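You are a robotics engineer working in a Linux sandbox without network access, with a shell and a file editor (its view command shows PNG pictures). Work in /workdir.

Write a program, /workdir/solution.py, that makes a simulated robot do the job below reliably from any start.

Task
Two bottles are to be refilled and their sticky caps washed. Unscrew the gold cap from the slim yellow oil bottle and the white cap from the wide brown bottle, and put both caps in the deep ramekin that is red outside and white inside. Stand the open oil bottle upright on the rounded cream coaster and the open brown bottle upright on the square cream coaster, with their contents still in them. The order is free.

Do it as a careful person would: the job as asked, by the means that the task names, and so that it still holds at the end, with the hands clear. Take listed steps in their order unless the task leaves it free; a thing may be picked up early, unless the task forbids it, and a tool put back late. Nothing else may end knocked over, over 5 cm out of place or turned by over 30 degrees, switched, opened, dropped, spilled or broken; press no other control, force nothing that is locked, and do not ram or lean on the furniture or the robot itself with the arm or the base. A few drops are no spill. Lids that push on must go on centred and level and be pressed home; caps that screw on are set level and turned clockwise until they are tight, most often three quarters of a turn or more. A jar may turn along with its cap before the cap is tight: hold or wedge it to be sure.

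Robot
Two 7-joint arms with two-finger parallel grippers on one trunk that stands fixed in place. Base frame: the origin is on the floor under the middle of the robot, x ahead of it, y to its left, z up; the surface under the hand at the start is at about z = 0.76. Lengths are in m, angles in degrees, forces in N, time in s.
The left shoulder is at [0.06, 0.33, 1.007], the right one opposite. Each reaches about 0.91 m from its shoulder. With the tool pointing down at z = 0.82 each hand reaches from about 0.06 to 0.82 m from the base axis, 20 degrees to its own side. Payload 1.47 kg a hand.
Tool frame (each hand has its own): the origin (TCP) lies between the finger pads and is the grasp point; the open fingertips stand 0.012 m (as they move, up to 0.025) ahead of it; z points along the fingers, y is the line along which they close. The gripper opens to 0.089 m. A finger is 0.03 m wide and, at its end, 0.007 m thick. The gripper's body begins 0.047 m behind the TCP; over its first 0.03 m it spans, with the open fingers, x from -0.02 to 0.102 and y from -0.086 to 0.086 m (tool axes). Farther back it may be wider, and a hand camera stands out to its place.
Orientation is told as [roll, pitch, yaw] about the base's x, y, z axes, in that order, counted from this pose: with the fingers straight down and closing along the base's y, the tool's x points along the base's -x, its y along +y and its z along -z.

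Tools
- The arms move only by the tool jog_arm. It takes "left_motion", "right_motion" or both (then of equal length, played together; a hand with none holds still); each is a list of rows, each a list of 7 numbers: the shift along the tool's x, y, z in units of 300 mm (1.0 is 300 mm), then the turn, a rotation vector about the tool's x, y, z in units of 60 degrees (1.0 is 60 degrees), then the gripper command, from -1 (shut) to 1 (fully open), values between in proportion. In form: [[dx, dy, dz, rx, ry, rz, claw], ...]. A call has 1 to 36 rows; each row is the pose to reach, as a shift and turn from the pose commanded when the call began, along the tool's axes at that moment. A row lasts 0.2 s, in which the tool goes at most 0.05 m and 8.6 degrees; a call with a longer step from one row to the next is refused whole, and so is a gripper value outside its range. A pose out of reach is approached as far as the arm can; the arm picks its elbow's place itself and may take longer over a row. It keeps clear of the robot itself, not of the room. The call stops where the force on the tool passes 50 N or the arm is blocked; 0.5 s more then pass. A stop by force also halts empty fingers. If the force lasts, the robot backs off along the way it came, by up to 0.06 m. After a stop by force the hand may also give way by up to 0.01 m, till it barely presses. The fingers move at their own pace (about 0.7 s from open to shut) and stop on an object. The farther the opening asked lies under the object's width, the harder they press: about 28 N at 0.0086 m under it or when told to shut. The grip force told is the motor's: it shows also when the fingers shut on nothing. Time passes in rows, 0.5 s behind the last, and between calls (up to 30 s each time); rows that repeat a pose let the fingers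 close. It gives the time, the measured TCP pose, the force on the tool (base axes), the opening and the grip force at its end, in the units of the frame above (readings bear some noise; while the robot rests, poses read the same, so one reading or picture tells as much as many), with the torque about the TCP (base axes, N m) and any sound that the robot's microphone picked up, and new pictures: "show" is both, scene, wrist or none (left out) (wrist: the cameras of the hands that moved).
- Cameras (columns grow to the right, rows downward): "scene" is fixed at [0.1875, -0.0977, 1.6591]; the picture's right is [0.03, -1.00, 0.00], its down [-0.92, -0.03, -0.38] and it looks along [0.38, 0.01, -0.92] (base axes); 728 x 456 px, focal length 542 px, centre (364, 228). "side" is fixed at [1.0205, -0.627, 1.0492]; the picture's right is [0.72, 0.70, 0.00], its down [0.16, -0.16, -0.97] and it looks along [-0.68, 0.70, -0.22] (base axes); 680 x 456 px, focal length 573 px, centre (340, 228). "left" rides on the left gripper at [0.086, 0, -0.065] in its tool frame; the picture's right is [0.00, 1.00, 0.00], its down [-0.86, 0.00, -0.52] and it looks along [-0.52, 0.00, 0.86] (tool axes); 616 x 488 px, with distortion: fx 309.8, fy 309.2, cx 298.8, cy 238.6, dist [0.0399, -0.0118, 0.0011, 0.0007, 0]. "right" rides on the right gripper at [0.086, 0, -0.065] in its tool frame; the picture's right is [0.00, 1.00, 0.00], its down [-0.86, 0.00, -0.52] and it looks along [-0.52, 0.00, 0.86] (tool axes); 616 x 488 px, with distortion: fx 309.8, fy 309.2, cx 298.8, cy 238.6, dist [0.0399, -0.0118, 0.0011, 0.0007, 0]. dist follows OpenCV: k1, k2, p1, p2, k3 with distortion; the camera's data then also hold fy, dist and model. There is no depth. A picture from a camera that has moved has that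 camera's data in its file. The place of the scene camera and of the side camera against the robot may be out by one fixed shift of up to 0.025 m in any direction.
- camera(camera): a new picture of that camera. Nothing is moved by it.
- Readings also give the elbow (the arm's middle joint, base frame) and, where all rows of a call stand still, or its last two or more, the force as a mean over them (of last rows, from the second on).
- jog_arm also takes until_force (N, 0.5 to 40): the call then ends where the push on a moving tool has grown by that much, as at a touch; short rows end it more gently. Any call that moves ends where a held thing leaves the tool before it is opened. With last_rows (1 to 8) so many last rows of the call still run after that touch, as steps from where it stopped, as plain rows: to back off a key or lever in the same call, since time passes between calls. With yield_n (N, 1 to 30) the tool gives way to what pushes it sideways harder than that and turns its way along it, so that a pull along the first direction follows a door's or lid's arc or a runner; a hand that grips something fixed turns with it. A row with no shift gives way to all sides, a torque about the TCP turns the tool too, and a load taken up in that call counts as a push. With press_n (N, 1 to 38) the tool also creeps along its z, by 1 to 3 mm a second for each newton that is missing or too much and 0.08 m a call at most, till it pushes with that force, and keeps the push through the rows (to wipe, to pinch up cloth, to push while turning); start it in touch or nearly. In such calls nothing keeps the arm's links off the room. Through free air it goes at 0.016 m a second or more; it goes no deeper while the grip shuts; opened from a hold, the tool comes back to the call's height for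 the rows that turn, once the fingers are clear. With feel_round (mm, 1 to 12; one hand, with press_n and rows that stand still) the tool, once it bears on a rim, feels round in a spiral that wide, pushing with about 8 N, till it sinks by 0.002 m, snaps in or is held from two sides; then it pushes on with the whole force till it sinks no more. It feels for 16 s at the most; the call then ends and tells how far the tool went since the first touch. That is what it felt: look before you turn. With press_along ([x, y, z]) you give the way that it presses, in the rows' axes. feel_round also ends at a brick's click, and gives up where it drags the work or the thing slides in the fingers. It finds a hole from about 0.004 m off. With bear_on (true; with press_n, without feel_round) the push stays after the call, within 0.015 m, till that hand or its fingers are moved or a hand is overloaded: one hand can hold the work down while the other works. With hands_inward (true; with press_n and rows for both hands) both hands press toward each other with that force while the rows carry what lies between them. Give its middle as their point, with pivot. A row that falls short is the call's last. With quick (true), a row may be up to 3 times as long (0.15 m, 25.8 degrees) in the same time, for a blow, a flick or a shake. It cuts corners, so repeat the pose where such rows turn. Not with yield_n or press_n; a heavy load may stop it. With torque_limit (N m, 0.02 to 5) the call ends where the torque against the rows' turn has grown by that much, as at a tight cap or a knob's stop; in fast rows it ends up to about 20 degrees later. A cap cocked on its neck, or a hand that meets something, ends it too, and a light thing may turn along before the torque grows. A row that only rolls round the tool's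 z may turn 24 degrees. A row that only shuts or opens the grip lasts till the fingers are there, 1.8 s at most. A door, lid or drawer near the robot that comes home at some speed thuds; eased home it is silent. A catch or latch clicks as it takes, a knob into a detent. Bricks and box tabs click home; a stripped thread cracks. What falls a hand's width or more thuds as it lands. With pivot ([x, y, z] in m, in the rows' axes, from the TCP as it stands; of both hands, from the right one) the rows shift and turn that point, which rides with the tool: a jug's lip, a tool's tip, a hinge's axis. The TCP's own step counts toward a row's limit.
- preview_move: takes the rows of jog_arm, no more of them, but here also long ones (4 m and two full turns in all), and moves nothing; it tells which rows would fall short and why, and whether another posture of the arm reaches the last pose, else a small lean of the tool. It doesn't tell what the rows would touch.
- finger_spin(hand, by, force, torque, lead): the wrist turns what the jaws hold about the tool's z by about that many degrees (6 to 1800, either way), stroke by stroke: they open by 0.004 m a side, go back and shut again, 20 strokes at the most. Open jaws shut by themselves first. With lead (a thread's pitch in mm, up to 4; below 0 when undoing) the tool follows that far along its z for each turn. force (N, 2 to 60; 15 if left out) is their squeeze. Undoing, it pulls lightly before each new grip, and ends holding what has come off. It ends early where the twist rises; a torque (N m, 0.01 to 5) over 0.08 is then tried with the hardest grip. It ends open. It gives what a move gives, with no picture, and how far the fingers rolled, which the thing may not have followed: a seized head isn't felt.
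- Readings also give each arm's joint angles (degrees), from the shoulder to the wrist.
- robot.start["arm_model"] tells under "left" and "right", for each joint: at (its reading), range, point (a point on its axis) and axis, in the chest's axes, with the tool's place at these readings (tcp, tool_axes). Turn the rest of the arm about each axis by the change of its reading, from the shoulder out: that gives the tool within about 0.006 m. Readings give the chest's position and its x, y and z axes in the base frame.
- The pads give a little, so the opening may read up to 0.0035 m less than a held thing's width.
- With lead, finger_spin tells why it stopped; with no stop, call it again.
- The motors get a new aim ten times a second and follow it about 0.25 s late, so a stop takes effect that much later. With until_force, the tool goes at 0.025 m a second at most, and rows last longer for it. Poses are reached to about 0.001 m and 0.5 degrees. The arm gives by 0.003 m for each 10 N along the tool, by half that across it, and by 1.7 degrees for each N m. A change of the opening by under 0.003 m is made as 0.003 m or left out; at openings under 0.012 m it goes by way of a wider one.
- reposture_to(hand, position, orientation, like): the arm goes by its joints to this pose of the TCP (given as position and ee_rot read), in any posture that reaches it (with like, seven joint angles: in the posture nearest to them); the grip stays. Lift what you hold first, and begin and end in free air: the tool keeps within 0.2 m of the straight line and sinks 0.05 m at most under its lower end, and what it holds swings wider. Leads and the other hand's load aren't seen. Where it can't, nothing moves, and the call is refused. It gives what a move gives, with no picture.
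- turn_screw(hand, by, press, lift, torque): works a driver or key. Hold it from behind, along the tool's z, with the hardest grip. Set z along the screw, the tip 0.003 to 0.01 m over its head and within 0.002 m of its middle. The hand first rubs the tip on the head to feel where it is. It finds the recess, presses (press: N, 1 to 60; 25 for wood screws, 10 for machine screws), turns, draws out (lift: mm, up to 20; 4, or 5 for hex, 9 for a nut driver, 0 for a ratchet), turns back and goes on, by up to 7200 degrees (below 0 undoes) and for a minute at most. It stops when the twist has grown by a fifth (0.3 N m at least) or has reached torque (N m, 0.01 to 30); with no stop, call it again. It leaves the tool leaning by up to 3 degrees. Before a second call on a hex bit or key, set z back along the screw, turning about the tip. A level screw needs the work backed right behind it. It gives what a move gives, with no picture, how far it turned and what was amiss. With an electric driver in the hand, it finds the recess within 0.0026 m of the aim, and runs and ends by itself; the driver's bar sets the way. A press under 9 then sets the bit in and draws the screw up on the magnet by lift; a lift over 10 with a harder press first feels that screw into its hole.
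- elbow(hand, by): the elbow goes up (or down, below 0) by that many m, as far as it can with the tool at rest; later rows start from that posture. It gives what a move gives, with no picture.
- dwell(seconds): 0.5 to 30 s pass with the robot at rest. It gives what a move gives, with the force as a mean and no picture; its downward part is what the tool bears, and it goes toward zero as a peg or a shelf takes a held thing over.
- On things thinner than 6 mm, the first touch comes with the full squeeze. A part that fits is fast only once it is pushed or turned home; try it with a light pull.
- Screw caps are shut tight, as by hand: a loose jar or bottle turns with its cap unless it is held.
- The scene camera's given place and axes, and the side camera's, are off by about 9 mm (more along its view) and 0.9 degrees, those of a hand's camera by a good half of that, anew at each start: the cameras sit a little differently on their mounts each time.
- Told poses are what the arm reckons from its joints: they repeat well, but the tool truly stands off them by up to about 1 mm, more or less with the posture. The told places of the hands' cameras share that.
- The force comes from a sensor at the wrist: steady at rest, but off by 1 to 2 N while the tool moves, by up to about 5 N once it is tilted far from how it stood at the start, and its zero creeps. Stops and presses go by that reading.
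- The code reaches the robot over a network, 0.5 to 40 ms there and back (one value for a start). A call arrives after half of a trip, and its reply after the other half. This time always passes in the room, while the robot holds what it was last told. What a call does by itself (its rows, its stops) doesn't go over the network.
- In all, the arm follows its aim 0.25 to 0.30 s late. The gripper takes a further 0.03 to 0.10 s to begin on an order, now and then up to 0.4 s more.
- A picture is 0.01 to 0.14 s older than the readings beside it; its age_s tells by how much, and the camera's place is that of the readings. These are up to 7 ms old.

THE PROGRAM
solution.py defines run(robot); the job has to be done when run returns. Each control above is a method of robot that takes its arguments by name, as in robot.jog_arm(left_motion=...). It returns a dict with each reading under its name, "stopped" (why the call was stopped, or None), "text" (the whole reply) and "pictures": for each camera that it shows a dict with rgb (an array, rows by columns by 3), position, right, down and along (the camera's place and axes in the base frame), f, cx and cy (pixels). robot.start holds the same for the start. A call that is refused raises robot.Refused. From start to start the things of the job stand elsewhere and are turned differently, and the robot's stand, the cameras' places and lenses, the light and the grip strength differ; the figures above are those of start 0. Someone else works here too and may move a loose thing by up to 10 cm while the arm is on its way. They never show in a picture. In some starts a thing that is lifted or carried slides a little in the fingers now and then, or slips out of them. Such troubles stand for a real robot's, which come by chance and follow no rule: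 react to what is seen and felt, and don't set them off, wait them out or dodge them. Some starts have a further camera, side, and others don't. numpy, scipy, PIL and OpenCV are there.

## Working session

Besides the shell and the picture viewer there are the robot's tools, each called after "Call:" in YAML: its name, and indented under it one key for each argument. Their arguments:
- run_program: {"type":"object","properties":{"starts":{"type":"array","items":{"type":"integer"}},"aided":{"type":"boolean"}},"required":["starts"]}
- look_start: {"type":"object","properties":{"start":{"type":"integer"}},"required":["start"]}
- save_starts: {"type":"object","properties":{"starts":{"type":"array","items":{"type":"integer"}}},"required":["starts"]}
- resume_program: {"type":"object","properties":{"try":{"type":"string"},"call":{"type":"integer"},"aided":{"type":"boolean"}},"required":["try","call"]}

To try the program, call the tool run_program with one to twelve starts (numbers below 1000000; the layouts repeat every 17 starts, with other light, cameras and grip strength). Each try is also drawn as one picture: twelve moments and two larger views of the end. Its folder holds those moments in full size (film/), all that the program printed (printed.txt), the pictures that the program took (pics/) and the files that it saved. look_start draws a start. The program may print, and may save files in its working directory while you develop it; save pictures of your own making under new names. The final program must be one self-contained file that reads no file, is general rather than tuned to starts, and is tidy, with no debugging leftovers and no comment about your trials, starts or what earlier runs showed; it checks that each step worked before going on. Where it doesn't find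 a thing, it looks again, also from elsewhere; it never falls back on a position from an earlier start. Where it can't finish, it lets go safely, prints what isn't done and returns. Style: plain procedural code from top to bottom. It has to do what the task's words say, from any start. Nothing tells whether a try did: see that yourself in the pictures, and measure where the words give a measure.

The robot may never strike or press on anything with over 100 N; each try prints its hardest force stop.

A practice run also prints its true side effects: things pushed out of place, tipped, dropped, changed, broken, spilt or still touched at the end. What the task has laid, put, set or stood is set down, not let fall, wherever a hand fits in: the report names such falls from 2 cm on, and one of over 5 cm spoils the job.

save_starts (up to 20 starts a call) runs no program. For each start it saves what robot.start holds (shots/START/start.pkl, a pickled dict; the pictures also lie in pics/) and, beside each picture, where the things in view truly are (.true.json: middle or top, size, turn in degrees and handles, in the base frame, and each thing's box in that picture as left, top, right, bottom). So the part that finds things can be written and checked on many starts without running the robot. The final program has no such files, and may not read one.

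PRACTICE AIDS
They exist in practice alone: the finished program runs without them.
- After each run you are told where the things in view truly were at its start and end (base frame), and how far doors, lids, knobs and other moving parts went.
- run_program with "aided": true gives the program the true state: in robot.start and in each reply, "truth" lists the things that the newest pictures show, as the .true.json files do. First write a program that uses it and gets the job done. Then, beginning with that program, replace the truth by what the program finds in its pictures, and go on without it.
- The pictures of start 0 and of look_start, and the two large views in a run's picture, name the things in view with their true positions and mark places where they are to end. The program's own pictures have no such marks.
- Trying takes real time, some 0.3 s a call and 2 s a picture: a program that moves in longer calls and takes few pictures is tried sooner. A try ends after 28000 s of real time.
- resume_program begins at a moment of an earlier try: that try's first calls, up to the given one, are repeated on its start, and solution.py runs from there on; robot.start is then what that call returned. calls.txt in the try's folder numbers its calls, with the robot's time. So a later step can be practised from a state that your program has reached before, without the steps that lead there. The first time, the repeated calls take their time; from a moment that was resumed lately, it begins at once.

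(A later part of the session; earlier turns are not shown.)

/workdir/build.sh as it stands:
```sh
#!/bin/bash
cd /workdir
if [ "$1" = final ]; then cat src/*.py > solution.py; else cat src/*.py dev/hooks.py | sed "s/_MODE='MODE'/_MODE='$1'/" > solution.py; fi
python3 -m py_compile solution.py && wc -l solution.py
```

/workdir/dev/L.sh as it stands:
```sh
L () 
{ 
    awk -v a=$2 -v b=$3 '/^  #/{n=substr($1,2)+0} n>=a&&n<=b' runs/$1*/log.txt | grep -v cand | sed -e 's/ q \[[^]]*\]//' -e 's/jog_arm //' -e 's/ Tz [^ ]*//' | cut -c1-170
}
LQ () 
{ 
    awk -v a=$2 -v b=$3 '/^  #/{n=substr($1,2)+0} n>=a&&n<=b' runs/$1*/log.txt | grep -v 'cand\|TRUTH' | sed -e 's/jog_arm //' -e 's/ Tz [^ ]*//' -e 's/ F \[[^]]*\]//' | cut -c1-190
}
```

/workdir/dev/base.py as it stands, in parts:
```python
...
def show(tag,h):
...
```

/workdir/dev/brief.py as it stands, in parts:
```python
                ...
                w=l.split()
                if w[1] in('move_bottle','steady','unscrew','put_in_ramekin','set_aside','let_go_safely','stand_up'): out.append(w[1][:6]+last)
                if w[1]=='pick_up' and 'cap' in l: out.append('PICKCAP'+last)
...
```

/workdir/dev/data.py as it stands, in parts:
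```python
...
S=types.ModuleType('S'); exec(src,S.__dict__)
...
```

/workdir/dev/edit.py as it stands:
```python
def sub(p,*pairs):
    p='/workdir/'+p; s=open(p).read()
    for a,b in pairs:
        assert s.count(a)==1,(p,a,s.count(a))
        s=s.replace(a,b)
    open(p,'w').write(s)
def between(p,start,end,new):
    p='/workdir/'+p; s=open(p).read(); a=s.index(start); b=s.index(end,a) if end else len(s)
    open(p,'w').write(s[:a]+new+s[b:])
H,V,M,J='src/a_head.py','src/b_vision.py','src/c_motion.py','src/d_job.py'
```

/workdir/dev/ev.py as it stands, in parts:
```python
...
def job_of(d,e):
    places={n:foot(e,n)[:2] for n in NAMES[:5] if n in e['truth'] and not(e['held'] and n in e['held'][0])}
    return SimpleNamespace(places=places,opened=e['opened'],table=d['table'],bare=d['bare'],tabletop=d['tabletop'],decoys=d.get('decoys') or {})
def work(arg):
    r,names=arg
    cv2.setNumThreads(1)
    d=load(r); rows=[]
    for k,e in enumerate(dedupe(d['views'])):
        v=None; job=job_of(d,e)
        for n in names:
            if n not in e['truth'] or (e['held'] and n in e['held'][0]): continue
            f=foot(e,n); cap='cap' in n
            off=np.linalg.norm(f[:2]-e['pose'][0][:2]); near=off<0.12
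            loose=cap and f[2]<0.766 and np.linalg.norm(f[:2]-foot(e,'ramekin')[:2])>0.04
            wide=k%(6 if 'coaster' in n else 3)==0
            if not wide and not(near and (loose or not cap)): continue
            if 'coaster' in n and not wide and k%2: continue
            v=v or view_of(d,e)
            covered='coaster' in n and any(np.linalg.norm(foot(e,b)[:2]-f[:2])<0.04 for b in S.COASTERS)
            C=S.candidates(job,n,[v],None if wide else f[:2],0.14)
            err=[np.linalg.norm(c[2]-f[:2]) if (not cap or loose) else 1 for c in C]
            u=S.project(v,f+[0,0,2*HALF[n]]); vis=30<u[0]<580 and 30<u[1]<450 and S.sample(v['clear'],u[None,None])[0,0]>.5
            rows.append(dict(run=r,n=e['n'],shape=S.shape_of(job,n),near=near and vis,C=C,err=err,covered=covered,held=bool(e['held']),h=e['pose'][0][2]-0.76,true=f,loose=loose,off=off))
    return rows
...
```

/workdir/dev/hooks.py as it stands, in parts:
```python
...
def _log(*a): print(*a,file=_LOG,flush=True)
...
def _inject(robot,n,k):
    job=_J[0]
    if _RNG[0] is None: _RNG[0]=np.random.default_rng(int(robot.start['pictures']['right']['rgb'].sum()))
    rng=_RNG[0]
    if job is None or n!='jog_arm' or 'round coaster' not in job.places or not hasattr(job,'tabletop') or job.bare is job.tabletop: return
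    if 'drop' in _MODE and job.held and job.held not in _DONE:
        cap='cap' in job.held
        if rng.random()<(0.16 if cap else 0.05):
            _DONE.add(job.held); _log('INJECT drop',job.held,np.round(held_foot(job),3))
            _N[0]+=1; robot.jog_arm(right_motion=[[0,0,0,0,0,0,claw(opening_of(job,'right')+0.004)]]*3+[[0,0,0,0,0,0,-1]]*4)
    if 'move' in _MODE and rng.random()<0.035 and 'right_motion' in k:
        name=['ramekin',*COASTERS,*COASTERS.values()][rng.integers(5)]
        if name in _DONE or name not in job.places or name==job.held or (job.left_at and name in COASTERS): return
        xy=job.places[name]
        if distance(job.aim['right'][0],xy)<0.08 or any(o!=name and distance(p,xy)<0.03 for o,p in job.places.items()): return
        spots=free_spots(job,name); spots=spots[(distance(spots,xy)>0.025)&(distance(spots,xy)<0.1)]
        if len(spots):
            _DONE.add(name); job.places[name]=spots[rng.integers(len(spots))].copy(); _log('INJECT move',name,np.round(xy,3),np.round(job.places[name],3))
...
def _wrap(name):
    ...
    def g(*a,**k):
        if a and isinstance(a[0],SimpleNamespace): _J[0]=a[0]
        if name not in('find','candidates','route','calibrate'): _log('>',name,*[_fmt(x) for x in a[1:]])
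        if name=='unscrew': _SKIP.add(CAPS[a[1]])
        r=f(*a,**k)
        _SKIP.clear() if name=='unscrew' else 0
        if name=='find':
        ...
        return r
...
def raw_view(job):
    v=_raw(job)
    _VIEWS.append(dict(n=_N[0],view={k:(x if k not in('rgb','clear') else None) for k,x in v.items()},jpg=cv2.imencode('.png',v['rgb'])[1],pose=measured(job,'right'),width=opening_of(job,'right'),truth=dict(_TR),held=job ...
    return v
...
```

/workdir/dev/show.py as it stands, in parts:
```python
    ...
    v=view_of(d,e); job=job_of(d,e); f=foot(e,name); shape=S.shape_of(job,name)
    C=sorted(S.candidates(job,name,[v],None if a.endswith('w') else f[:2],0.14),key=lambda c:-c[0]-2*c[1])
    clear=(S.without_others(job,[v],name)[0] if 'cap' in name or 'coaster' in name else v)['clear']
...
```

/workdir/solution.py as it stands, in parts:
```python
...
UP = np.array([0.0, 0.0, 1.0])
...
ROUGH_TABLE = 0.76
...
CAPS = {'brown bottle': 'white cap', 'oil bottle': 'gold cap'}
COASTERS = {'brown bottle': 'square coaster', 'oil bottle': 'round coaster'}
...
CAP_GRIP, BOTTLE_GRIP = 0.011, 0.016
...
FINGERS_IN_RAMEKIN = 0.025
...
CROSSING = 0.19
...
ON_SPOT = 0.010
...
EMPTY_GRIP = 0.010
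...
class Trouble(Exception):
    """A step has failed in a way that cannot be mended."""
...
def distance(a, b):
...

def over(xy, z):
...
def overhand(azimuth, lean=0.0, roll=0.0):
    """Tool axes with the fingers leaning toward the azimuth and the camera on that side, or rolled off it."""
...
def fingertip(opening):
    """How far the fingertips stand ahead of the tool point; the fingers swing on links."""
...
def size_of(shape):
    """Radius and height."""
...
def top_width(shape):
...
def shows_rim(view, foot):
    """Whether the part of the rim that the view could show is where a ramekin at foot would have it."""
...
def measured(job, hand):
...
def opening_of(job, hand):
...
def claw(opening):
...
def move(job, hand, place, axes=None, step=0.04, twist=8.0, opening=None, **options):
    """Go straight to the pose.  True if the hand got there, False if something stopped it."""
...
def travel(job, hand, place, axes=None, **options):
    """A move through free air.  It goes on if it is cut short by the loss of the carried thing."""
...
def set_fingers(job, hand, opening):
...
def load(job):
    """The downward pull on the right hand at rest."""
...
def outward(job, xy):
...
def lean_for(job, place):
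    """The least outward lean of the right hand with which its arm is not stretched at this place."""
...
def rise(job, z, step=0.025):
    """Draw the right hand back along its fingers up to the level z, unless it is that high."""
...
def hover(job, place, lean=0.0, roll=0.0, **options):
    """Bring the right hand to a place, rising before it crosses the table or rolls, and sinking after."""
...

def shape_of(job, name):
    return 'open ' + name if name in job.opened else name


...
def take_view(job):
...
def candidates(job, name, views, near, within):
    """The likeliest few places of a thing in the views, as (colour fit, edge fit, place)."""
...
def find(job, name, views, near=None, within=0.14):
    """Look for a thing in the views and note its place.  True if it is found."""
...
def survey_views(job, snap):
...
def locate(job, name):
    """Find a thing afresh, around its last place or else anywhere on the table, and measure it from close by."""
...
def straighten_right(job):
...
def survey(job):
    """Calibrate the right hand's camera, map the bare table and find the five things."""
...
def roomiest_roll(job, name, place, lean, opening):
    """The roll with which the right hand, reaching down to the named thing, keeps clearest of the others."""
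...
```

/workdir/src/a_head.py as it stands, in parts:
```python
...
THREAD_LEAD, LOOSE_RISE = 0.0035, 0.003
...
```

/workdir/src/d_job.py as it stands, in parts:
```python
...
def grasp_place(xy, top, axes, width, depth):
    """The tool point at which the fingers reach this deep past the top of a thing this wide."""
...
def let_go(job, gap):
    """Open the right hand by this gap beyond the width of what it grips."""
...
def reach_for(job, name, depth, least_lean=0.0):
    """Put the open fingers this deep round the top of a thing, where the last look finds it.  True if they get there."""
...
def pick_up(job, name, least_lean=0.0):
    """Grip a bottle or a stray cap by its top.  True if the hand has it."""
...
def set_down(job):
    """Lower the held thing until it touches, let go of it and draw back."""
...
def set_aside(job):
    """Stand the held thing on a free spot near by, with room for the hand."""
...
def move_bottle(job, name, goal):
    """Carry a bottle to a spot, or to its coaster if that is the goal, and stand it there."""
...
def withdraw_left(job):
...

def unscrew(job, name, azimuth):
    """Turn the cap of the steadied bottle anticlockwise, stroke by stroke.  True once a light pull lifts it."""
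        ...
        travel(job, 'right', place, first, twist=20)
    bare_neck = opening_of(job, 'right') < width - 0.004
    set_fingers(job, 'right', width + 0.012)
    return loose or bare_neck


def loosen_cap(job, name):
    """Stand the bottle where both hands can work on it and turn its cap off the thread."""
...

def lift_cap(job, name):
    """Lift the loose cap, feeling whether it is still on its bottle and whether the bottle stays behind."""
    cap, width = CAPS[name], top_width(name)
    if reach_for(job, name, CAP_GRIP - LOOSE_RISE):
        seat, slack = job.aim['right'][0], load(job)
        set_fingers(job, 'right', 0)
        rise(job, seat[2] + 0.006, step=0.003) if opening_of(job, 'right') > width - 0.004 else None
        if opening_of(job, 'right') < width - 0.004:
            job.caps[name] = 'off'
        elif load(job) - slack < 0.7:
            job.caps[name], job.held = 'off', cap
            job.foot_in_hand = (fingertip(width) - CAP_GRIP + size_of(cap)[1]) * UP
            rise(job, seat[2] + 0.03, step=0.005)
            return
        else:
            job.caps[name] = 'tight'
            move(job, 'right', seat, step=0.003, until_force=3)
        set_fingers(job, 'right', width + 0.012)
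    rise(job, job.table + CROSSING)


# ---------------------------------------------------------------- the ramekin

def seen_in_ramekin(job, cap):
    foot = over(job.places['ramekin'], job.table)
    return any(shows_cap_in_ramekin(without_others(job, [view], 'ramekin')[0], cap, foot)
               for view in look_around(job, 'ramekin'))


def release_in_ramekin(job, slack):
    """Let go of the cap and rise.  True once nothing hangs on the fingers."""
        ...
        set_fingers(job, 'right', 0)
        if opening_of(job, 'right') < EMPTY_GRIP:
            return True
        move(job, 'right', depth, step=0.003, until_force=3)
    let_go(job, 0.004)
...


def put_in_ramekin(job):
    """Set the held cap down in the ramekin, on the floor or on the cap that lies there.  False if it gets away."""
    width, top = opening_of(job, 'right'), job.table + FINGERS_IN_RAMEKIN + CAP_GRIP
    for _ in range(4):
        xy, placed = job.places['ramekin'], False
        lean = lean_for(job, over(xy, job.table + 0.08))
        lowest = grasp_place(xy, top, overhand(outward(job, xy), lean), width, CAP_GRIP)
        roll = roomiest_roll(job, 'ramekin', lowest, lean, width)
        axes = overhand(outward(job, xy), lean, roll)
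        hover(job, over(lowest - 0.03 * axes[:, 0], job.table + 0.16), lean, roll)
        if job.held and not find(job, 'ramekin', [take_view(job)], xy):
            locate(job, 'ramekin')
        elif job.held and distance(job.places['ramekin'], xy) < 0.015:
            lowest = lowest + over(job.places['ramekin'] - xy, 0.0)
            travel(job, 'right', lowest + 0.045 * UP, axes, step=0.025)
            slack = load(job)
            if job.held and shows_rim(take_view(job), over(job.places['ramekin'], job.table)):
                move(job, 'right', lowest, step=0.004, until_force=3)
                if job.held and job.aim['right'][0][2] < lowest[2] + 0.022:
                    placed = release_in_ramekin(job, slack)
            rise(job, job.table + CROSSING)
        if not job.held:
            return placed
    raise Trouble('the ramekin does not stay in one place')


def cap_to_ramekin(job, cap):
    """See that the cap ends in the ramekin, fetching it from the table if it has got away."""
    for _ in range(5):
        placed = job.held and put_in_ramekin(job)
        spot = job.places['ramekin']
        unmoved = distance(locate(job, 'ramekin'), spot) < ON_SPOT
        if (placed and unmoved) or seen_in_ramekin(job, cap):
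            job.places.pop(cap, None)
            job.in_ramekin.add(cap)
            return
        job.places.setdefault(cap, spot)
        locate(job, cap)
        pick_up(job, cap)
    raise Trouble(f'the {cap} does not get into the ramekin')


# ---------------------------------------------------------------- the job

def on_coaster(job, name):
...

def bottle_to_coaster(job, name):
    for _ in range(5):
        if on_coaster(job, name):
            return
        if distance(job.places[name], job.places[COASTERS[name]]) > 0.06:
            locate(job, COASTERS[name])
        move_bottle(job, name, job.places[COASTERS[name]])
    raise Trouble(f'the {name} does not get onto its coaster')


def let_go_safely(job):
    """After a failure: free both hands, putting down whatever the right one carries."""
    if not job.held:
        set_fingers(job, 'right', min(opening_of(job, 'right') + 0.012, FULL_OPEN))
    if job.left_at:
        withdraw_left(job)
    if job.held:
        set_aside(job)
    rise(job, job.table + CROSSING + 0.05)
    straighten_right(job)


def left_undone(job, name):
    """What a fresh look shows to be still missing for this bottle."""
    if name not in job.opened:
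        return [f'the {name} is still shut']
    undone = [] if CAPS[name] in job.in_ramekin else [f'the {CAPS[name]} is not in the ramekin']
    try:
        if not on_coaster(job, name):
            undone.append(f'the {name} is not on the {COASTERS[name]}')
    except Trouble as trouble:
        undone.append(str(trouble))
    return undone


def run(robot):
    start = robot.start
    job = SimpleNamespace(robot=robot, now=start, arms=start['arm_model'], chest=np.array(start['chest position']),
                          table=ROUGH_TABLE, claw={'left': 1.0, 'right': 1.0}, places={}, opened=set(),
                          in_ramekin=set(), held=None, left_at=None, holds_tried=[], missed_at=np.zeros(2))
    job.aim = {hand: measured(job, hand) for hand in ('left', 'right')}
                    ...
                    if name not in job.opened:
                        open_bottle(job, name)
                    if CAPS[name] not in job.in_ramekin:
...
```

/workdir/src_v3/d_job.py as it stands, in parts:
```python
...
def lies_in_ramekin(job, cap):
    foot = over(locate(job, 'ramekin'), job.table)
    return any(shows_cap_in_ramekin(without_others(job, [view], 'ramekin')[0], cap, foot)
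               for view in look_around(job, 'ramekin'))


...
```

```bash
cd /workdir && python3 - <<'E'
import sys; sys.path.insert(0,'dev')
from edit import *
between(J,"def lift_cap(","# ---------------------------------------------------------------- the ramekin",'''def lift_cap(job, name):
    """Lift the loose cap, feeling whether it is still on its bottle and whether the bottle stays behind."""
    cap, width = CAPS[name], top_width(name)
    if reach_for(job, name, CAP_GRIP - LOOSE_RISE):
        seat, slack = job.aim['right'][0], load(job)
        set_fingers(job, 'right', 0)
        if on_bare_neck(job, name):
            job.caps[name] = 'astray'
        else:
            rise(job, seat[2] + 0.006, step=0.003)
            if load(job) - slack < 0.7:
                job.caps[name], job.held = 'lifted', cap
                job.places.pop(cap, None)
                job.foot_in_hand = (fingertip(width) - CAP_GRIP + size_of(cap)[1]) * UP
                rise(job, seat[2] + 0.025, step=0.005)
                return
            job.caps[name] = 'tight'
            move(job, 'right', seat, step=0.003, until_force=3)
        set_fingers(job, 'right', width + 0.012)
    rise(job, job.table + CROSSING)


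''')
sub(J,("""    bare_neck = opening_of(job, 'right') < width - 0.004
    set_fingers(job, 'right', width + 0.012)
    return loose or bare_neck
""","""    loose = loose or on_bare_neck(job, name)
    set_fingers(job, 'right', width + 0.012)
    return loose
"""),
("""def unscrew(job, name, azimuth):""","""def on_bare_neck(job, name):
    return opening_of(job, 'right') < top_width(name) - 0.004


def unscrew(job, name, azimuth):"""),
("""    foot = over(job.places['ramekin'], job.table)
    return any(shows""","""    foot = over(locate(job, 'ramekin'), job.table)
    return any(shows"""))
between(J,"def put_in_ramekin(job):","# ---------------------------------------------------------------- the job",'''def put_in_ramekin(job):
    """Set the held cap down in the ramekin, on the floor or on the cap that lies there.  False if it gets away."""
    cap, width, top = job.held, opening_of(job, 'right'), job.table + FINGERS_IN_RAMEKIN + CAP_GRIP
    for _ in range(4):
        xy = job.places['ramekin']
        lean = lean_for(job, over(xy, job.table + 0.08))
        lowest = grasp_place(xy, top, overhand(outward(job, xy), lean), width, CAP_GRIP)
        roll = roomiest_roll(job, 'ramekin', lowest, lean, width)
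        axes = overhand(outward(job, xy), lean, roll)
        hover(job, over(lowest - 0.03 * axes[:, 0], job.table + 0.16), lean, roll)
        if job.held and not find(job, 'ramekin', [take_view(job)], xy):
            locate(job, 'ramekin')
        elif job.held and distance(job.places['ramekin'], xy) < 0.015:
            lowest, xy = lowest + over(job.places['ramekin'] - xy, 0.0), job.places['ramekin']
            travel(job, 'right', lowest + 0.045 * UP, axes, step=0.025)
            slack = load(job)
            if job.held and shows_rim(take_view(job), over(xy, job.table)):
                move(job, 'right', lowest, step=0.004, until_force=3)
                if job.held and job.aim['right'][0][2] < lowest[2] + 0.022:
                    job.places[cap] = xy
                    return release_in_ramekin(job, slack) and distance(locate(job, 'ramekin'), xy) < ON_SPOT
            rise(job, job.table + CROSSING)
        if not job.held:
            return False
    raise Trouble('the ramekin does not stay in one place')


def cap_to_ramekin(job, name):
    """Take the cap off the bottle and see that it ends in the ramekin, fetching it back if it gets away."""
    cap = CAPS[name]
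    for _ in range(6):
        if job.caps[name] == 'lifted':
            job.caps[name] = 'loose' if distance(job.places[cap], job.places[name]) < 0.04 else 'astray'
        if job.caps[name] == 'tight':
            loosen_cap(job, name)
        if job.caps[name] == 'loose':
            lift_cap(job, name)
        elif job.caps[name] == 'astray' and not seen_in_ramekin(job, cap):
            job.places.setdefault(cap, job.places[name])
            locate(job, cap)
            pick_up(job, cap)
        else:
            break
        if job.held and put_in_ramekin(job):
            break
    else:
        raise Trouble(f'the {cap} does not get into the ramekin')
    job.caps[name] = 'in the ramekin'
    job.places.pop(cap, None)


''')
between(J,"def bottle_to_coaster(job, name):",None,'''def bottle_to_coaster(job, name):
    for _ in range(5):
        if not is_open(job, name) or on_coaster(job, name):
            return
        if distance(job.places[name], job.places[COASTERS[name]]) > 0.06:
            locate(job, COASTERS[name])
        move_bottle(job, name, job.places[COASTERS[name]])
    raise Trouble(f'the {name} does not get onto its coaster')


def let_go_safely(job):
    """After a failure: free both hands, putting down whatever the right one carries."""
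    if job.held:
        set_aside(job)
    if opening_of(job, 'right') > EMPTY_GRIP and job.claw['right'] == -1:
        let_go(job, 0.012)
    if job.left_at:
        withdraw_left(job)
    rise(job, job.table + CROSSING + 0.05)
    straighten_right(job)


def attempt(job, step, name):
    try:
        step(job, name)
    except (Trouble, job.robot.Refused) as trouble:
        print('Trouble:', trouble)
        let_go_safely(job)


def left_undone(job, name):
    """What is still missing for this bottle and its cap, by a fresh look at the bottle."""
    if not is_open(job, name):
        return [f'the {name} is still shut']
    undone = [] if job.caps[name] == 'in the ramekin' else [f'the {CAPS[name]} is not in the ramekin']
    try:
        if not on_coaster(job, name):
            undone.append(f'the {name} is not on the {COASTERS[name]}')
    except Trouble as trouble:
        undone.append(str(trouble))
    return undone


def run(robot):
    # A cap is 'tight', 'loose' on its bottle, 'lifted', 'astray' or 'in the ramekin'.
    job = SimpleNamespace(robot=robot, now=robot.start, arms=robot.start['arm_model'], table=ROUGH_TABLE,
                          chest=np.array(robot.start['chest position']), claw={'left': 1.0, 'right': 1.0},
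                          places={}, caps=dict.fromkeys(CAPS, 'tight'), held=None, left_at=None,
                          holds_tried=[], missed_at=np.zeros(2))
    job.aim = {hand: measured(job, hand) for hand in ('left', 'right')}
    undone = {name: [f'the {name} and its cap are not known to be in their places'] for name in COASTERS}
    try:
        survey(job)
        for _ in range(3):
            for name in [name for name in COASTERS if undone[name]]:
                attempt(job, cap_to_ramekin, name)
                attempt(job, bottle_to_coaster, name)
            views = survey_views(job, take_view)
            for coaster in COASTERS.values():
                find(job, coaster, views)
            undone = {name: left_undone(job, name) for name in COASTERS}
            if not any(undone.values()):
                break
        hover(job, np.array([0.4, -0.25, job.table + 0.33]))
    except (Trouble, robot.Refused) as trouble:
        print('Giving up:', trouble)
    for item in sum(undone.values(), []):
        print('Not done:', item)
''')
sub(M,("""def shape_of(job, name):
    return 'open ' + name if job.caps.get(name) in ('off', 'in the ramekin') else name
""","""def is_open(job, name):
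    return job.caps.get(name) in ('lifted', 'astray', 'in the ramekin')


def shape_of(job, name):
    return 'open ' + name if is_open(job, name) else name
"""))
sub(J,("""        if opening_of(job, 'right') < EMPTY_GRIP:
            return True
""","""        if opening_of(job, 'right') < EMPTY_GRIP:
            return True
"""))
s=open('dev/hooks.py').read().replace('open_bottle','loosen_cap lift_cap').replace('opened=set(job.opened)',"opened={n for n in CAPS if is_open(job,n)},caps=dict(job.caps)")
s=s.replace("""if name=='unscrew': _SKIP""","""if name=='lift_cap': _log('    caps',a[0].caps)
        if name=='unscrew': _SKIP""")
s=s.replace("""            _N[0]+=1
            r=f(**k);""","""            _N[0]+=1
            if _N[0]>700: raise RuntimeError('too long')
            r=f(**k);""")
open('dev/hooks.py','w').write(s)
s=open('dev/ev.py').read().replace("opened=e['opened']","caps={n:'astray' if n in e['opened'] else 'tight' for n in S.CAPS}").replace("S.candidates(job,n,[v]","S.candidates(job,n,S.shape_of(job,n),[v]"); open('dev/ev.py','w').write(s)
s=open('dev/show.py').read().replace("S.candidates(job,name,[v]","S.candidates(job,name,shape,[v]"); open('dev/show.py','w').write(s)
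s=open('dev/brief.py').read().replace("'let_go_safely','stand_up'","'let_go_safely','lift_cap'"); open('dev/brief.py','w').write(s)
E
./build.sh; python3 -m pyflakes solution.py 2>&1 | head; sed -n '/^def release_in_ramekin/,/^def put_in/p' src/d_job.py
```

```text
1373 solution.py
python3.13: No module named pyflakes
def release_in_ramekin(job, slack):
    """Let go of the cap and rise.  True once nothing hangs on the fingers."""
    width = opening_of(job, 'right')
    for _ in range(3):
        depth = job.aim['right'][0]
        let_go(job, 0.004)
        rise(job, depth[2] + 0.006, step=0.003)
        if load(job) - slack > 1.0:
            set_fingers(job, 'right', width - 0.005)
            set_fingers(job, 'right', width + 0.003)
        rise(job, depth[2] + 0.03, step=0.004)
        set_fingers(job, 'right', 0)
        if opening_of(job, 'right') < EMPTY_GRIP:
            return True
        move(job, 'right', depth, step=0.003, until_force=3)
    let_go(job, 0.004)
    return False


def put_in_ramekin(job):
```

```bash
cd /workdir && python3 - <<'E'
import sys; sys.path.insert(0,'dev')
from edit import *
sub(J,("""        if opening_of(job, 'right') < EMPTY_GRIP:
            return True
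        move(job, 'right', depth, step=0.003, until_force=3)
    let_go(job, 0.004)
    return False
""","""        if opening_of(job, 'right') < EMPTY_GRIP:
            rise(job, job.table + CROSSING)
            return True
        move(job, 'right', depth, step=0.003, until_force=3)
    let_go(job, 0.004)
    rise(job, job.table + CROSSING, step=0.01)
    return False
"""),
("""    if job.held:
        set_aside(job)
    if opening_of""","""    try:
        if job.held:
            set_aside(job)
    except Trouble:
        if job.held:
            set_down(job)
    if opening_of"""))
E
./build.sh
```

```text
1379 solution.py
```

Call:
run_program:
  starts: [43,45,46]
  aided: true

```text
start 43: the program ran to its end; ended at 1154 s after 700 calls; force stops 0; side effects: ramekin was pushed out of place; picture: runs/014_start43/film.png
truly, at the start (base frame, m): oil bottle middle [0.593, 0.088, 0.816], turned 78.0 degrees; lid middle [0.593, 0.088, 0.868], turned 78.0 degrees; ramekin middle [0.662, -0.053, 0.783], turned 76.0 degrees; vitamin bottle middle [0.722, 0.059, 0.823], turned -96.0 degrees; lid middle [0.722, 0.059, 0.88], turned -96.0 degrees; round clay coaster middle [0.496, -0.085, 0.764], turned 110.0 degrees; square clay coaster middle [0.696, -0.244, 0.764], turned -130.0 degrees; used paper towel middle [0.384, 0.271, 0.77], its own corners [[0.34, 0.333, 0.769], [0.402, 0.195, 0.768], [0.429, 0.209, 0.771], [0.367, 0.347, 0.771]], 90% lying open; used paper towel middle [0.394, 0.247, 0.765], its own corners [[0.346, 0.277, 0.763], [0.392, 0.19, 0.765], [0.442, 0.216, 0.763], [0.397, 0.304, 0.764]], 100% lying open; wheel head middle [0.458, 0.396, 0.841], turned -90.0 degrees; clear plastic film middle [0.438, 0.051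, 0.773], its own corners [[0.354, 0.121, 0.76], [0.341, 0.001, 0.76], [0.522, -0.019, 0.76], [0.536, 0.098, 0.76]], 99% lying open; wheel speed dial middle [0.462, 0.331, 0.799], turned to 0.0 degrees (shut 0.0, open 180.0); clear parts tray middle [0.436, 0.045, 0.769], turned -90.0 degrees; instruction leaflet middle [0.427, 0.039, 0.76], its own corners [[0.338, 0.097, 0.76], [0.358, -0.041, 0.76], [0.516, -0.018, 0.76], [0.496, 0.12, 0.76]], 100% lying open; splash pan middle [0.458, 0.396, 0.827], turned -79.0 degrees; vase shaping guide middle [0.416, 0.317, 0.767], turned -90.0 degrees
truly, at the end (base frame, m): oil bottle middle [0.497, -0.085, 0.824], turned 66.0 degrees; lid middle [0.691, -0.013, 0.776], turned 35.0 degrees; ramekin middle [0.69, -0.014, 0.783], turned 127.0 degrees; vitamin bottle middle [0.564, -0.184, 0.823], turned -64.0 degrees; lid middle [0.564, -0.184, 0.883], turned -113.0 degrees; round clay coaster middle [0.496, -0.085, 0.764], turned 110.0 degrees; square clay coaster middle [0.696, -0.244, 0.764], turned -130.0 degrees; wheel head middle [0.458, 0.396, 0.841], turned -90.0 degrees; splash pan middle [0.458, 0.396, 0.827], turned -79.0 degrees; mini pottery wheel middle [0.458, 0.396, 0.796], turned -79.0 degrees; wheel speed dial middle [0.462, 0.331, 0.799], turned to 0.0 degrees (shut 0.0, open 180.0); smeared foil scrap middle [0.341, 0.379, 0.764], its own corners [[0.319, 0.407, 0.763], [0.325, 0.347, 0.763], [0.363, 0.351, 0.763], [0.357, 0.411, 0.763]], 100% lying open; clay comb middle [0.39, 0.394, 0.764], turned -90.0 degrees; power station handle middle [0.543, 0.67, 0.964], turned to 80.0 degrees (shut 0.0, open 90.0); orange paint pot middle [0.489, 0.685, 0.917], turned -90.0 degrees; cardboard box middle [0.476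, 0.336, 0.801], turned -71.0 degrees
truly, parts that move: wheel speed dial turns from 0 (shut) to 180 (open) degrees: 0 at the start, 0 to 0 on the way, 0 at the end; power station handle turns from 0 (shut) to 90 (open) degrees: 80 at the start, 80 to 80 on the way, 80 at the end; tea light carton lid turns from 0 (shut) to 170 (open) degrees: -0 at the start, -0 to -0 on the way, -0 at the end
Trouble: the right hand did not get to [ 0.63 -0.07  0.92]: too far
Trouble: the brown bottle cannot be found on the table
                       ~~~~~~~~~~~~^^^^^^^^^^^^^^^^
  File "solution.py", line 693, in survey_views
    views.append(snap(job))
                 ~~~~^^^^^
  File "solution.py", line 636, in take_view
    view = classify(remounted(raw_view(job), job.mount), job.reference)
                              ~~~~~~~~^^^^^
  File "solution.py", line 1369, in raw_view
    v=_raw(job)
  File "solution.py", line 630, in raw_view
    view = dict(job.robot.camera(camera='right')['pictures']['right'])
                ~~~~~~~~~~~~~~~~^^^^^^^^^^^^^^^^
  File "solution.py", line 1333, in g
    if _N[0]>700: raise RuntimeError('too long')
                  ^^^^^^^^^^^^^^^^^^^^^^^^^^^^^^
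RuntimeError: too long

start 45: the program ran to its end; ended at 1218 s after 647 calls; force stops 0; side effects: vitamins tipped; ramekin tipped; tablet was pushed out of place; tablet was pushed out of place; ramekin was pushed out of place; tablet was pushed out of place; picture: runs/014_start45/film.png
truly, at the start (base frame, m): oil bottle middle [0.622, -0.003, 0.816], turned 68.0 degrees; lid middle [0.622, -0.003, 0.868], turned 68.0 degrees; ramekin middle [0.686, -0.099, 0.783], turned -173.0 degrees; vitamin bottle middle [0.715, 0.026, 0.823], turned -170.0 degrees; lid middle [0.715, 0.026, 0.88], turned -170.0 degrees; round clay coaster middle [0.416, -0.185, 0.764], turned -115.0 degrees; square clay coaster middle [0.555, -0.383, 0.764], turned -130.0 degrees; used paper towel middle [0.444, 0.197, 0.765], its own corners [[0.396, 0.227, 0.763], [0.442, 0.14, 0.765], [0.492, 0.166, 0.763], [0.447, 0.254, 0.764]], 100% lying open; used paper towel middle [0.434, 0.221, 0.77], its own corners [[0.39, 0.283, 0.769], [0.452, 0.145, 0.768], [0.479, 0.159, 0.771], [0.417, 0.297, 0.771]], 90% lying open; clear plastic film middle [0.488, 0.001, 0.773], its own corners [[0.404, 0.071, 0.76], [0.391, -0.049, 0.76], [0.572, -0.069, 0.76], [0.586, 0.048, 0.76]], 99% lying open; clear parts tray middle [0.486, -0.005, 0.769], turned -90.0 degrees; wheel speed dial middle [0.512, 0.281, 0.799], turned to 0.0 degrees (shut 0.0, open 180.0); instruction leaflet middle [0.477, -0.011, 0.76], its own corners [[0.388, 0.047, 0.76], [0.408, -0.091, 0.76], [0.566, -0.068, 0.76], [0.546, 0.07, 0.76]], 100% lying open; wheel head middle [0.508, 0.346, 0.841], turned -90.0 degrees; vase shaping guide middle [0.466, 0.267, 0.767], turned -90.0 degrees; cardboard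 box middle [0.526, 0.286, 0.801], turned -71.0 degrees
truly, at the end (base frame, m): oil bottle middle [0.417, -0.185, 0.824], turned 59.0 degrees; lid middle [0.521, -0.142, 0.768], turned 49.0 degrees; ramekin middle [0.71, -0.237, 0.804], turned -41.0 degrees; vitamin bottle middle [0.496, -0.35, 0.792], turned -158.0 degrees; lid middle [0.519, -0.403, 0.792], turned 23.0 degrees; round clay coaster middle [0.416, -0.185, 0.764], turned -115.0 degrees; square clay coaster middle [0.555, -0.383, 0.764], turned -130.0 degrees; wheel head middle [0.508, 0.346, 0.841], turned -90.0 degrees; splash pan middle [0.508, 0.346, 0.827], turned -79.0 degrees; power station handle middle [0.593, 0.62, 0.964], turned to 80.0 degrees (shut 0.0, open 90.0); small paintbrush middle [0.563, 0.621, 0.91], turned 3.0 degrees; smeared foil scrap middle [0.391, 0.329, 0.764], its own corners [[0.369, 0.357, 0.763], [0.375, 0.297, 0.763], [0.413, 0.301, 0.763], [0.407, 0.361, 0.763]], 100% lying open; mini pottery wheel middle [0.508, 0.346, 0.796], turned -79.0 degrees; clay comb middle [0.44, 0.344, 0.764], turned -90.0 degrees; blue paint pot middle [0.571, 0.645, 0.917], turned -90.0 degrees; pottery wheel cord middle [0.508, 0.51, 0.786]
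truly, parts that move: wheel speed dial turns from 0 (shut) to 180 (open) degrees: 0 at the start, 0 to 0 on the way, 0 at the end; power station handle turns from 0 (shut) to 90 (open) degrees: 80 at the start, 80 to 80 on the way, 80 at the end
Trouble: the right hand did not get to [ 0.66 -0.11  0.92]: too far
Trouble: the brown bottle cannot be found on the table
Trouble: the ramekin cannot be found on the table
Trouble: the ramekin cannot be found on the table
Trouble: the brown bottle cannot be found on the table
Trouble: the ramekin cannot be found on the table
Trouble: the ramekin cannot be found on the table
Trouble: the brown bottle cannot be found on the table
Trouble: the ramekin cannot be found on the table
Not done: the white cap is not in the ramekin
Not done: the brown bottle cannot be found on the table
Not done: the gold cap is not in the ramekin

start 46: the program ran to its end; ended at 1058 s after 574 calls; force stops 0; side effects: none; picture: runs/014_start46/film.png
truly, at the start (base frame, m): oil bottle middle [0.594, 0.078, 0.816], turned -83.0 degrees; lid middle [0.594, 0.078, 0.868], turned -83.0 degrees; ramekin middle [0.526, -0.125, 0.783], turned 3.0 degrees; vitamin bottle middle [0.686, 0.081, 0.823], turned 85.0 degrees; lid middle [0.686, 0.081, 0.88], turned 85.0 degrees; round clay coaster middle [0.607, -0.297, 0.764], turned 82.0 degrees; square clay coaster middle [0.789, -0.247, 0.764], turned 7.0 degrees; wheel head middle [0.458, 0.396, 0.841], turned -90.0 degrees; wheel speed dial middle [0.462, 0.331, 0.799], turned to 0.0 degrees (shut 0.0, open 180.0); cardboard box middle [0.476, 0.336, 0.801], turned -71.0 degrees; splash pan middle [0.458, 0.396, 0.827], turned -79.0 degrees; used paper towel middle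 [0.394, 0.247, 0.765], its own corners [[0.346, 0.278, 0.763], [0.391, 0.19, 0.765], [0.442, 0.216, 0.763], [0.397, 0.304, 0.764]], 100% lying open; used paper towel middle [0.384, 0.271, 0.77], its own corners [[0.339, 0.333, 0.769], [0.402, 0.195, 0.768], [0.429, 0.209, 0.771], [0.366, 0.347, 0.771]], 90% lying open; clay mould tube middle [0.571, 0.245, 0.784], turned -90.0 degrees; vase shaping guide middle [0.416, 0.317, 0.767], turned -90.0 degrees; bowl shaping guide middle [0.431, 0.332, 0.767], turned -90.0 degrees
truly, at the end (base frame, m): oil bottle middle [0.603, -0.305, 0.824], turned -123.0 degrees; lid middle [0.527, -0.125, 0.795], turned -115.0 degrees; ramekin middle [0.526, -0.125, 0.783], turned 3.0 degrees; vitamin bottle middle [0.79, -0.248, 0.831], turned 97.0 degrees; lid middle [0.529, -0.125, 0.777], turned 87.0 degrees; round clay coaster middle [0.608, -0.298, 0.764], turned 82.0 degrees; square clay coaster middle [0.789, -0.247, 0.764], turned 7.0 degrees; wheel head middle [0.458, 0.396, 0.841], turned -90.0 degrees; splash pan middle [0.458, 0.396, 0.827], turned -79.0 degrees; mini pottery wheel middle [0.458, 0.396, 0.796], turned -79.0 degrees; wheel speed dial middle [0.462, 0.331, 0.799], turned to 0.0 degrees (shut 0.0, open 180.0); smeared foil scrap middle [0.341, 0.379, 0.764], its own corners [[0.319, 0.407, 0.763], [0.325, 0.347, 0.763], [0.363, 0.351, 0.763], [0.357, 0.411, 0.763]], 100% lying open; clay comb middle [0.39, 0.394, 0.764], turned -90.0 degrees; power station handle middle [0.542, 0.67, 0.964], turned to 80.0 degrees (shut 0.0, open 90.0); orange paint pot middle [0.489, 0.685, 0.917], turned -90.0 degrees; cardboard box middle [0.476, 0.336, 0.801], turned -71.0 degrees
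truly, parts that move: wheel speed dial turns from 0 (shut) to 180 (open) degrees: 0 at the start, 0 to 0 on the way, 0 at the end; power station handle turns from 0 (shut) to 90 (open) degrees: 80 at the start, 80 to 80 on the way, 80 at the end; tea light carton lid turns from 0 (shut) to 170 (open) degrees: -0 at the start, -0 to -0 on the way, -0 at the end
Trouble: the gold cap does not get into the ramekin
```

```bash
cd /workdir; . dev/L.sh; n=$(grep -B3 "> lift_cap" runs/014_start43/log.txt | grep "  #" | head -1 | sed -e 's/  #\([0-9]*\) .*/\1/'); L 014_start43 $((n-7)) $((n+16)) | cut -c1-150; for s in 45 46; do echo == $s; grep -A22 "> lift_cap" runs/014_start$s/log.txt | grep "dwell\|TRUTH\|lift_cap" | sed -e 's/ q \[[^]]*\]//' | cut -c1-130 | head -24; done
```

```text
  #73 t=146.7 dwell right [0.6943, -0.2438, 0.917] [-0.2, 0.0, -157.3] w 0.0444 27.6 F [0.2, 0.4, -0.1]   
  #74 t=147.7 right [0.6945, -0.244, 0.9123] [0.0, -0.1, -157.3] w 0.0444 28.1 F [0.8, 0.1, -0.9]   
      TRUTH white cap [0.695, -0.244, 0.896] -> [0.695, -0.244, 0.891] tilt 0
  #75 t=149.0 right [0.6944, -0.2441, 0.9123] [0.0, -0.1, -157.3] w 0.0572 0.0 F [0.2, 0.3, 0.3]   
< unscrew True
  #76 t=150.0 right [0.6944, -0.2437, 0.9597] [0.0, -0.1, -157.3] w 0.0572 0.1 F [0.3, 0.3, -0.3]   
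  #77 t=153.8 right [0.6726, -0.3706, 0.9908] [-0.1, 0.1, 79.9] w 0.0572 0.1 F [0.5, 0.4, 0.4]   
  #78 t=155.4 left [0.6915, -0.242, 0.8201] [0.1, -60.0, -17.4] w 0.0888 0.0 F [-4.6, -0.3, -1.6]   
  #79 t=157.7 left [0.6725, -0.2359, 0.9593] [0.1, -59.9, -17.5] w 0.0888 0.1 F [-4.4, -0.5, -1.6]   
  #80 t=159.5 left [0.5841, -0.155, 1.0898] [0.0, -60.0, -17.4] w 0.0888 0.1 F [-4.5, -0.3, -1.3]   
  #81 t=161.7 reposture_to left [0.3298, 0.4202, 1.12] [-0.1, 0.0, 25.1] w 0.0888 0.1 F [-0.4, -0.3, -0.6]   
< loosen_cap None
> lift_cap brown bottle
    caps {'brown bottle': 'loose', 'oil bottle': 'tight'}
  #82 t=165.2 right [0.6945, -0.2437, 0.9773] [0.0, -0.1, -172.2] w 0.0732 0.1 F [0.5, 0.4, 0.4]   
  #83 camera right
    find brown bottle 1 True [0.6934, -0.2448] err [-1.6 -0.8]
  #84 t=169.7 right [0.6932, -0.2442, 0.9118] [0.0, -0.2, -172.3] w 0.0732 0.0 F [0.3, 0.5, 0.0] {'until_force': 4}  
  #85 t=170.7 dwell right [0.6932, -0.2442, 0.912] [0.0, -0.1, -172.3] w 0.0732 0.1 F [0.3, 0.4, 0.1]   
  #86 t=172.3 right [0.6933, -0.2443, 0.912] [0.0, -0.1, -172.3] w 0.0444 27.6 F [0.3, 0.4, 0.0]   
  #87 t=173.5 right [0.6931, -0.2448, 0.9179] [0.0, -0.1, -172.3] w 0.0444 27.3 F [0.3, 0.4, -0.4]   
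      TRUTH brown bottle [0.695, -0.244, 0.831] -> [0.695, -0.244, 0.837] tilt 0
      TRUTH white cap [0.695, -0.244, 0.891] -> [0.695, -0.244, 0.897] tilt 0
  #88 t=174.5 dwell right [0.6931, -0.245, 0.9176] [0.0, -0.1, -172.3] w 0.0444 27.8 F [0.3, 0.4, -0.4]   
  #89 t=175.9 right [0.6929, -0.2447, 0.9375] [0.0, -0.1, -172.3] w 0.0444 27.7 F [0.1, 0.3, -0.2]   
      MOVED brown bottle [0.695, -0.244, 0.837] -> [0.695, -0.244, 0.857] tilt 0
      TRUTH brown bottle [0.695, -0.244, 0.837] -> [0.695, -0.244, 0.857] tilt 0
      TRUTH white cap [0.695, -0.244, 0.897] -> [0.695, -0.244, 0.917] tilt 0
< lift_cap None
> put_in_ramekin
> roomiest_roll ramekin [0.662, -0.054, 0.8084] 0 0.0444
< roomiest_roll 0
  #90 t=177.0 right [0.6926, -0.2441, 0.9493] [0.0, -0.2, -172.3] w 0.0444 28.4 F [0.3, 0.4, -0.8]   
      MOVED brown bottle [0.695, -0.244, 0.857] -> [0.694, -0.244, 0.868] tilt 0
      TRUTH brown bottle [0.695, -0.244, 0.857] -> [0.694, -0.244, 0.868] tilt 0
      TRUTH white cap [0.695, -0.244, 0.917] -> [0.694, -0.244, 0.928] tilt 0
  #91 t=178.7 right [0.6346, -0.0661, 0.9499] [0.1, -0.2, -155.4] w 0.0444 27.8 F [0.5, 0.5, -0.3]   
      MOVED brown bottle [0.694, -0.244, 0.868] -> [0.637, -0.065, 0.869] tilt 0
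      TRUTH brown bottle [0.694, -0.244, 0.868] -> [0.637, -0.065, 0.869] tilt 0
      TRUTH white cap [0.694, -0.244, 0.928] -> [0.637, -0.065, 0.929] tilt 0
  #92 t=179.5 right [0.641, -0.0625, 0.9486] [0.3, 2.1, -155.5] w 0.0444 27.4 F [3.1, 0.2, 33.4]   
      TRUTH brown bottle [0.637, -0.065, 0.869] -> [0.64, -0.063, 0.868] tilt 4
      TRUTH white cap [0.637, -0.065, 0.929] -> [0.644, -0.061, 0.928] tilt 4
> let_go_safely
> set_aside
> carry_to [0.54, -0.24]
    route [0.6421, -0.0622] ([0.5911, -0.1511], 0.008) [0.54, -0.24]
  #93 t=180.5 right [0.6428, -0.0619, 0.9485] [0.0, 0.7, -155.3] w 0.0444 28.0 F [4.6, 1.5, 32.7]   
  #94 t=182.3 right [0.584, -0.1543, 0.9224] [0.0, -2.0, -161.1] w 0.0452 27.8 F [0.5, 0.3, -0.4]   
      MOVED ramekin [0.662, -0.053, 0.783] -> [0.679, -0.014, 0.789] tilt 9
      TRUTH ramekin [0.662, -0.053, 0.783] -> [0.679, -0.014, 0.789] tilt 9
      MOVED brown bottle [0.64, -0.063, 0.868] -> [0.57, -0.154, 0.847] tilt 15
      TRUTH brown bottle [0.64, -0.063, 0.868] -> [0.57, -0.154, 0.847] tilt 15
      TRUTH white cap [0.645, -0.061, 0.928] -> [0.585, -0.154, 0.905] tilt 15
> set_down
  #95 t=184.1 right [0.585, -0.1546, 0.9019] [-0.1, -2.0, -161.2] w 0.0452 27.9 F [0.5, 0.5, 0.3] {'until_force': 4} STOP stopped in row 3 (right hand
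      MOVED ramekin [0.679, -0.014, 0.789] -> [0.69, -0.014, 0.783] tilt 0
      TRUTH ramekin [0.679, -0.014, 0.789] -> [0.69, -0.014, 0.783] tilt 0
      MOVED brown bottle [0.57, -0.154, 0.847] -> [0.57, -0.154, 0.827] tilt 16
      TRUTH brown bottle [0.57, -0.154, 0.847] -> [0.57, -0.154, 0.827] tilt 16
      TRUTH white cap [0.585, -0.154, 0.905] -> [0.586, -0.154, 0.885] tilt 16
  #96 t=185.2 right [0.5851, -0.1545, 0.9019] [-0.1, -2.1, -161.2] w 0.0452 27.9 F [0.4, 0.6, 0.5] {'until_force': 2.5} STOP stopped in row 3 (right h
== 45
> lift_cap brown bottle
  #71 t=153.0 dwell right [0.5544, -0.3817, 0.9122] [0.1, -0.3, 173.9] w 0.0732 0.1 F [0.3, 0.0, 0.2] Tz 0.01   
      TRUTH brown bottle [0.555, -0.382, 0.831] -> [0.555, -0.382, 0.837] tilt 0
      TRUTH white cap [0.555, -0.382, 0.89] -> [0.555, -0.382, 0.895] tilt 0
  #74 t=156.8 dwell right [0.5544, -0.3819, 0.9175] [0.1, -0.3, 173.9] w 0.0444 27.6 F [0.2, -0.1, -0.4] Tz 0.01   
      TRUTH brown bottle [0.556, -0.382, 0.836] -> [0.556, -0.382, 0.856] tilt 0
      TRUTH white cap [0.556, -0.382, 0.895] -> [0.556, -0.382, 0.914] tilt 0
< lift_cap None
> lift_cap oil bottle
  #170 t=322.3 dwell right [0.4785, -0.2597, 0.8933] [0.1, -0.1, -170.9] w 0.0516 0.0 F [0.4, -0.2, 0.1] Tz 0.01   
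      TRUTH oil bottle [0.479, -0.259, 0.817] -> [0.478, -0.259, 0.821] tilt 0
      TRUTH gold cap [0.479, -0.259, 0.872] -> [0.478, -0.259, 0.876] tilt 0
  #173 t=326.1 dwell right [0.478, -0.2596, 0.8984] [0.1, -0.1, -170.9] w 0.0232 27.7 F [0.3, 0.0, -1.4] Tz 0.0   
      TRUTH oil bottle [0.478, -0.259, 0.821] -> [0.479, -0.259, 0.817] tilt 0
      TRUTH gold cap [0.478, -0.259, 0.876] -> [0.479, -0.259, 0.872] tilt 0
< lift_cap None
> lift_cap oil bottle
  #206 t=390.6 dwell right [0.4779, -0.2596, 0.8932] [0.3, -0.3, -170.4] w 0.0516 0.0 F [0.4, -0.2, 0.2] Tz 0.01   
      TRUTH oil bottle [0.478, -0.259, 0.817] -> [0.478, -0.259, 0.822] tilt 0
      TRUTH gold cap [0.478, -0.259, 0.872] -> [0.478, -0.259, 0.877] tilt 0
  #209 t=394.4 dwell right [0.4778, -0.2596, 0.8986] [0.3, -0.3, -170.4] w 0.0232 27.9 F [0.2, 0.0, -1.4] Tz 0.01   
      TRUTH oil bottle [0.478, -0.259, 0.822] -> [0.478, -0.259, 0.817] tilt 0
      TRUTH gold cap [0.478, -0.259, 0.877] -> [0.478, -0.259, 0.872] tilt 0
< lift_cap None
== 46
> lift_cap brown bottle
  #80 t=166.2 dwell right [0.6982, -0.1978, 0.9043] [-0.2, -0.2, -168.7] w 0.0733 0.1 F [0.1, -0.3, 0.2] Tz 0.0   
      TRUTH brown bottle [0.701, -0.197, 0.823] -> [0.701, -0.198, 0.829] tilt 0
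      TRUTH white cap [0.701, -0.197, 0.883] -> [0.701, -0.198, 0.889] tilt 0
  #83 t=169.9 dwell right [0.6982, -0.1982, 0.9099] [-0.2, -0.2, -168.7] w 0.0445 27.5 F [-0.3, -0.1, -0.5] Tz -0.02   
      TRUTH brown bottle [0.701, -0.198, 0.829] -> [0.701, -0.198, 0.823] tilt 0
      TRUTH white cap [0.701, -0.198, 0.889] -> [0.701, -0.198, 0.883] tilt 0
< lift_cap None
> lift_cap brown bottle
  #118 t=240.3 dwell right [0.7001, -0.2101, 0.9055] [-0.1, -0.2, -169.3] w 0.0726 0.1 F [-0.4, -0.3, -0.3] Tz 0.0   
      TRUTH white cap [0.703, -0.209, 0.883] -> [0.703, -0.209, 0.89] tilt 0
  #121 t=244.1 dwell right [0.7006, -0.2096, 0.9111] [-0.1, -0.2, -169.3] w 0.0445 28.0 F [-0.4, -0.1, -0.5] Tz -0.01   
      TRUTH white cap [0.703, -0.209, 0.889] -> [0.703, -0.208, 0.909] tilt 0
< lift_cap None
> lift_cap oil bottle
  #227 t=409.6 dwell right [0.6023, -0.2961, 0.9013] [-0.1, -0.2, -176.7] w 0.0517 0.1 F [0.2, -0.2, -0.5] Tz -0.01   
      TRUTH oil bottle [0.604, -0.296, 0.824] -> [0.604, -0.296, 0.83] tilt 0
      TRUTH gold cap [0.604, -0.296, 0.879] -> [0.604, -0.296, 0.885] tilt 0
  #230 t=413.3 dwell right [0.6023, -0.2963, 0.9073] [-0.1, -0.2, -176.3] w 0.0232 28.0 F [-0.4, 0.0, -2.4] Tz -0.01   
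      TRUTH oil bottle [0.604, -0.296, 0.83] -> [0.604, -0.296, 0.824] tilt 0
      TRUTH gold cap [0.604, -0.296, 0.885] -> [0.604, -0.296, 0.88] tilt 0
< lift_cap None
> lift_cap oil bottle
  #263 t=474.2 dwell right [0.6018, -0.2984, 0.9012] [0.0, -0.1, -176.6] w 0.0517 0.1 F [-0.3, -0.3, -0.8] Tz -0.02   
```

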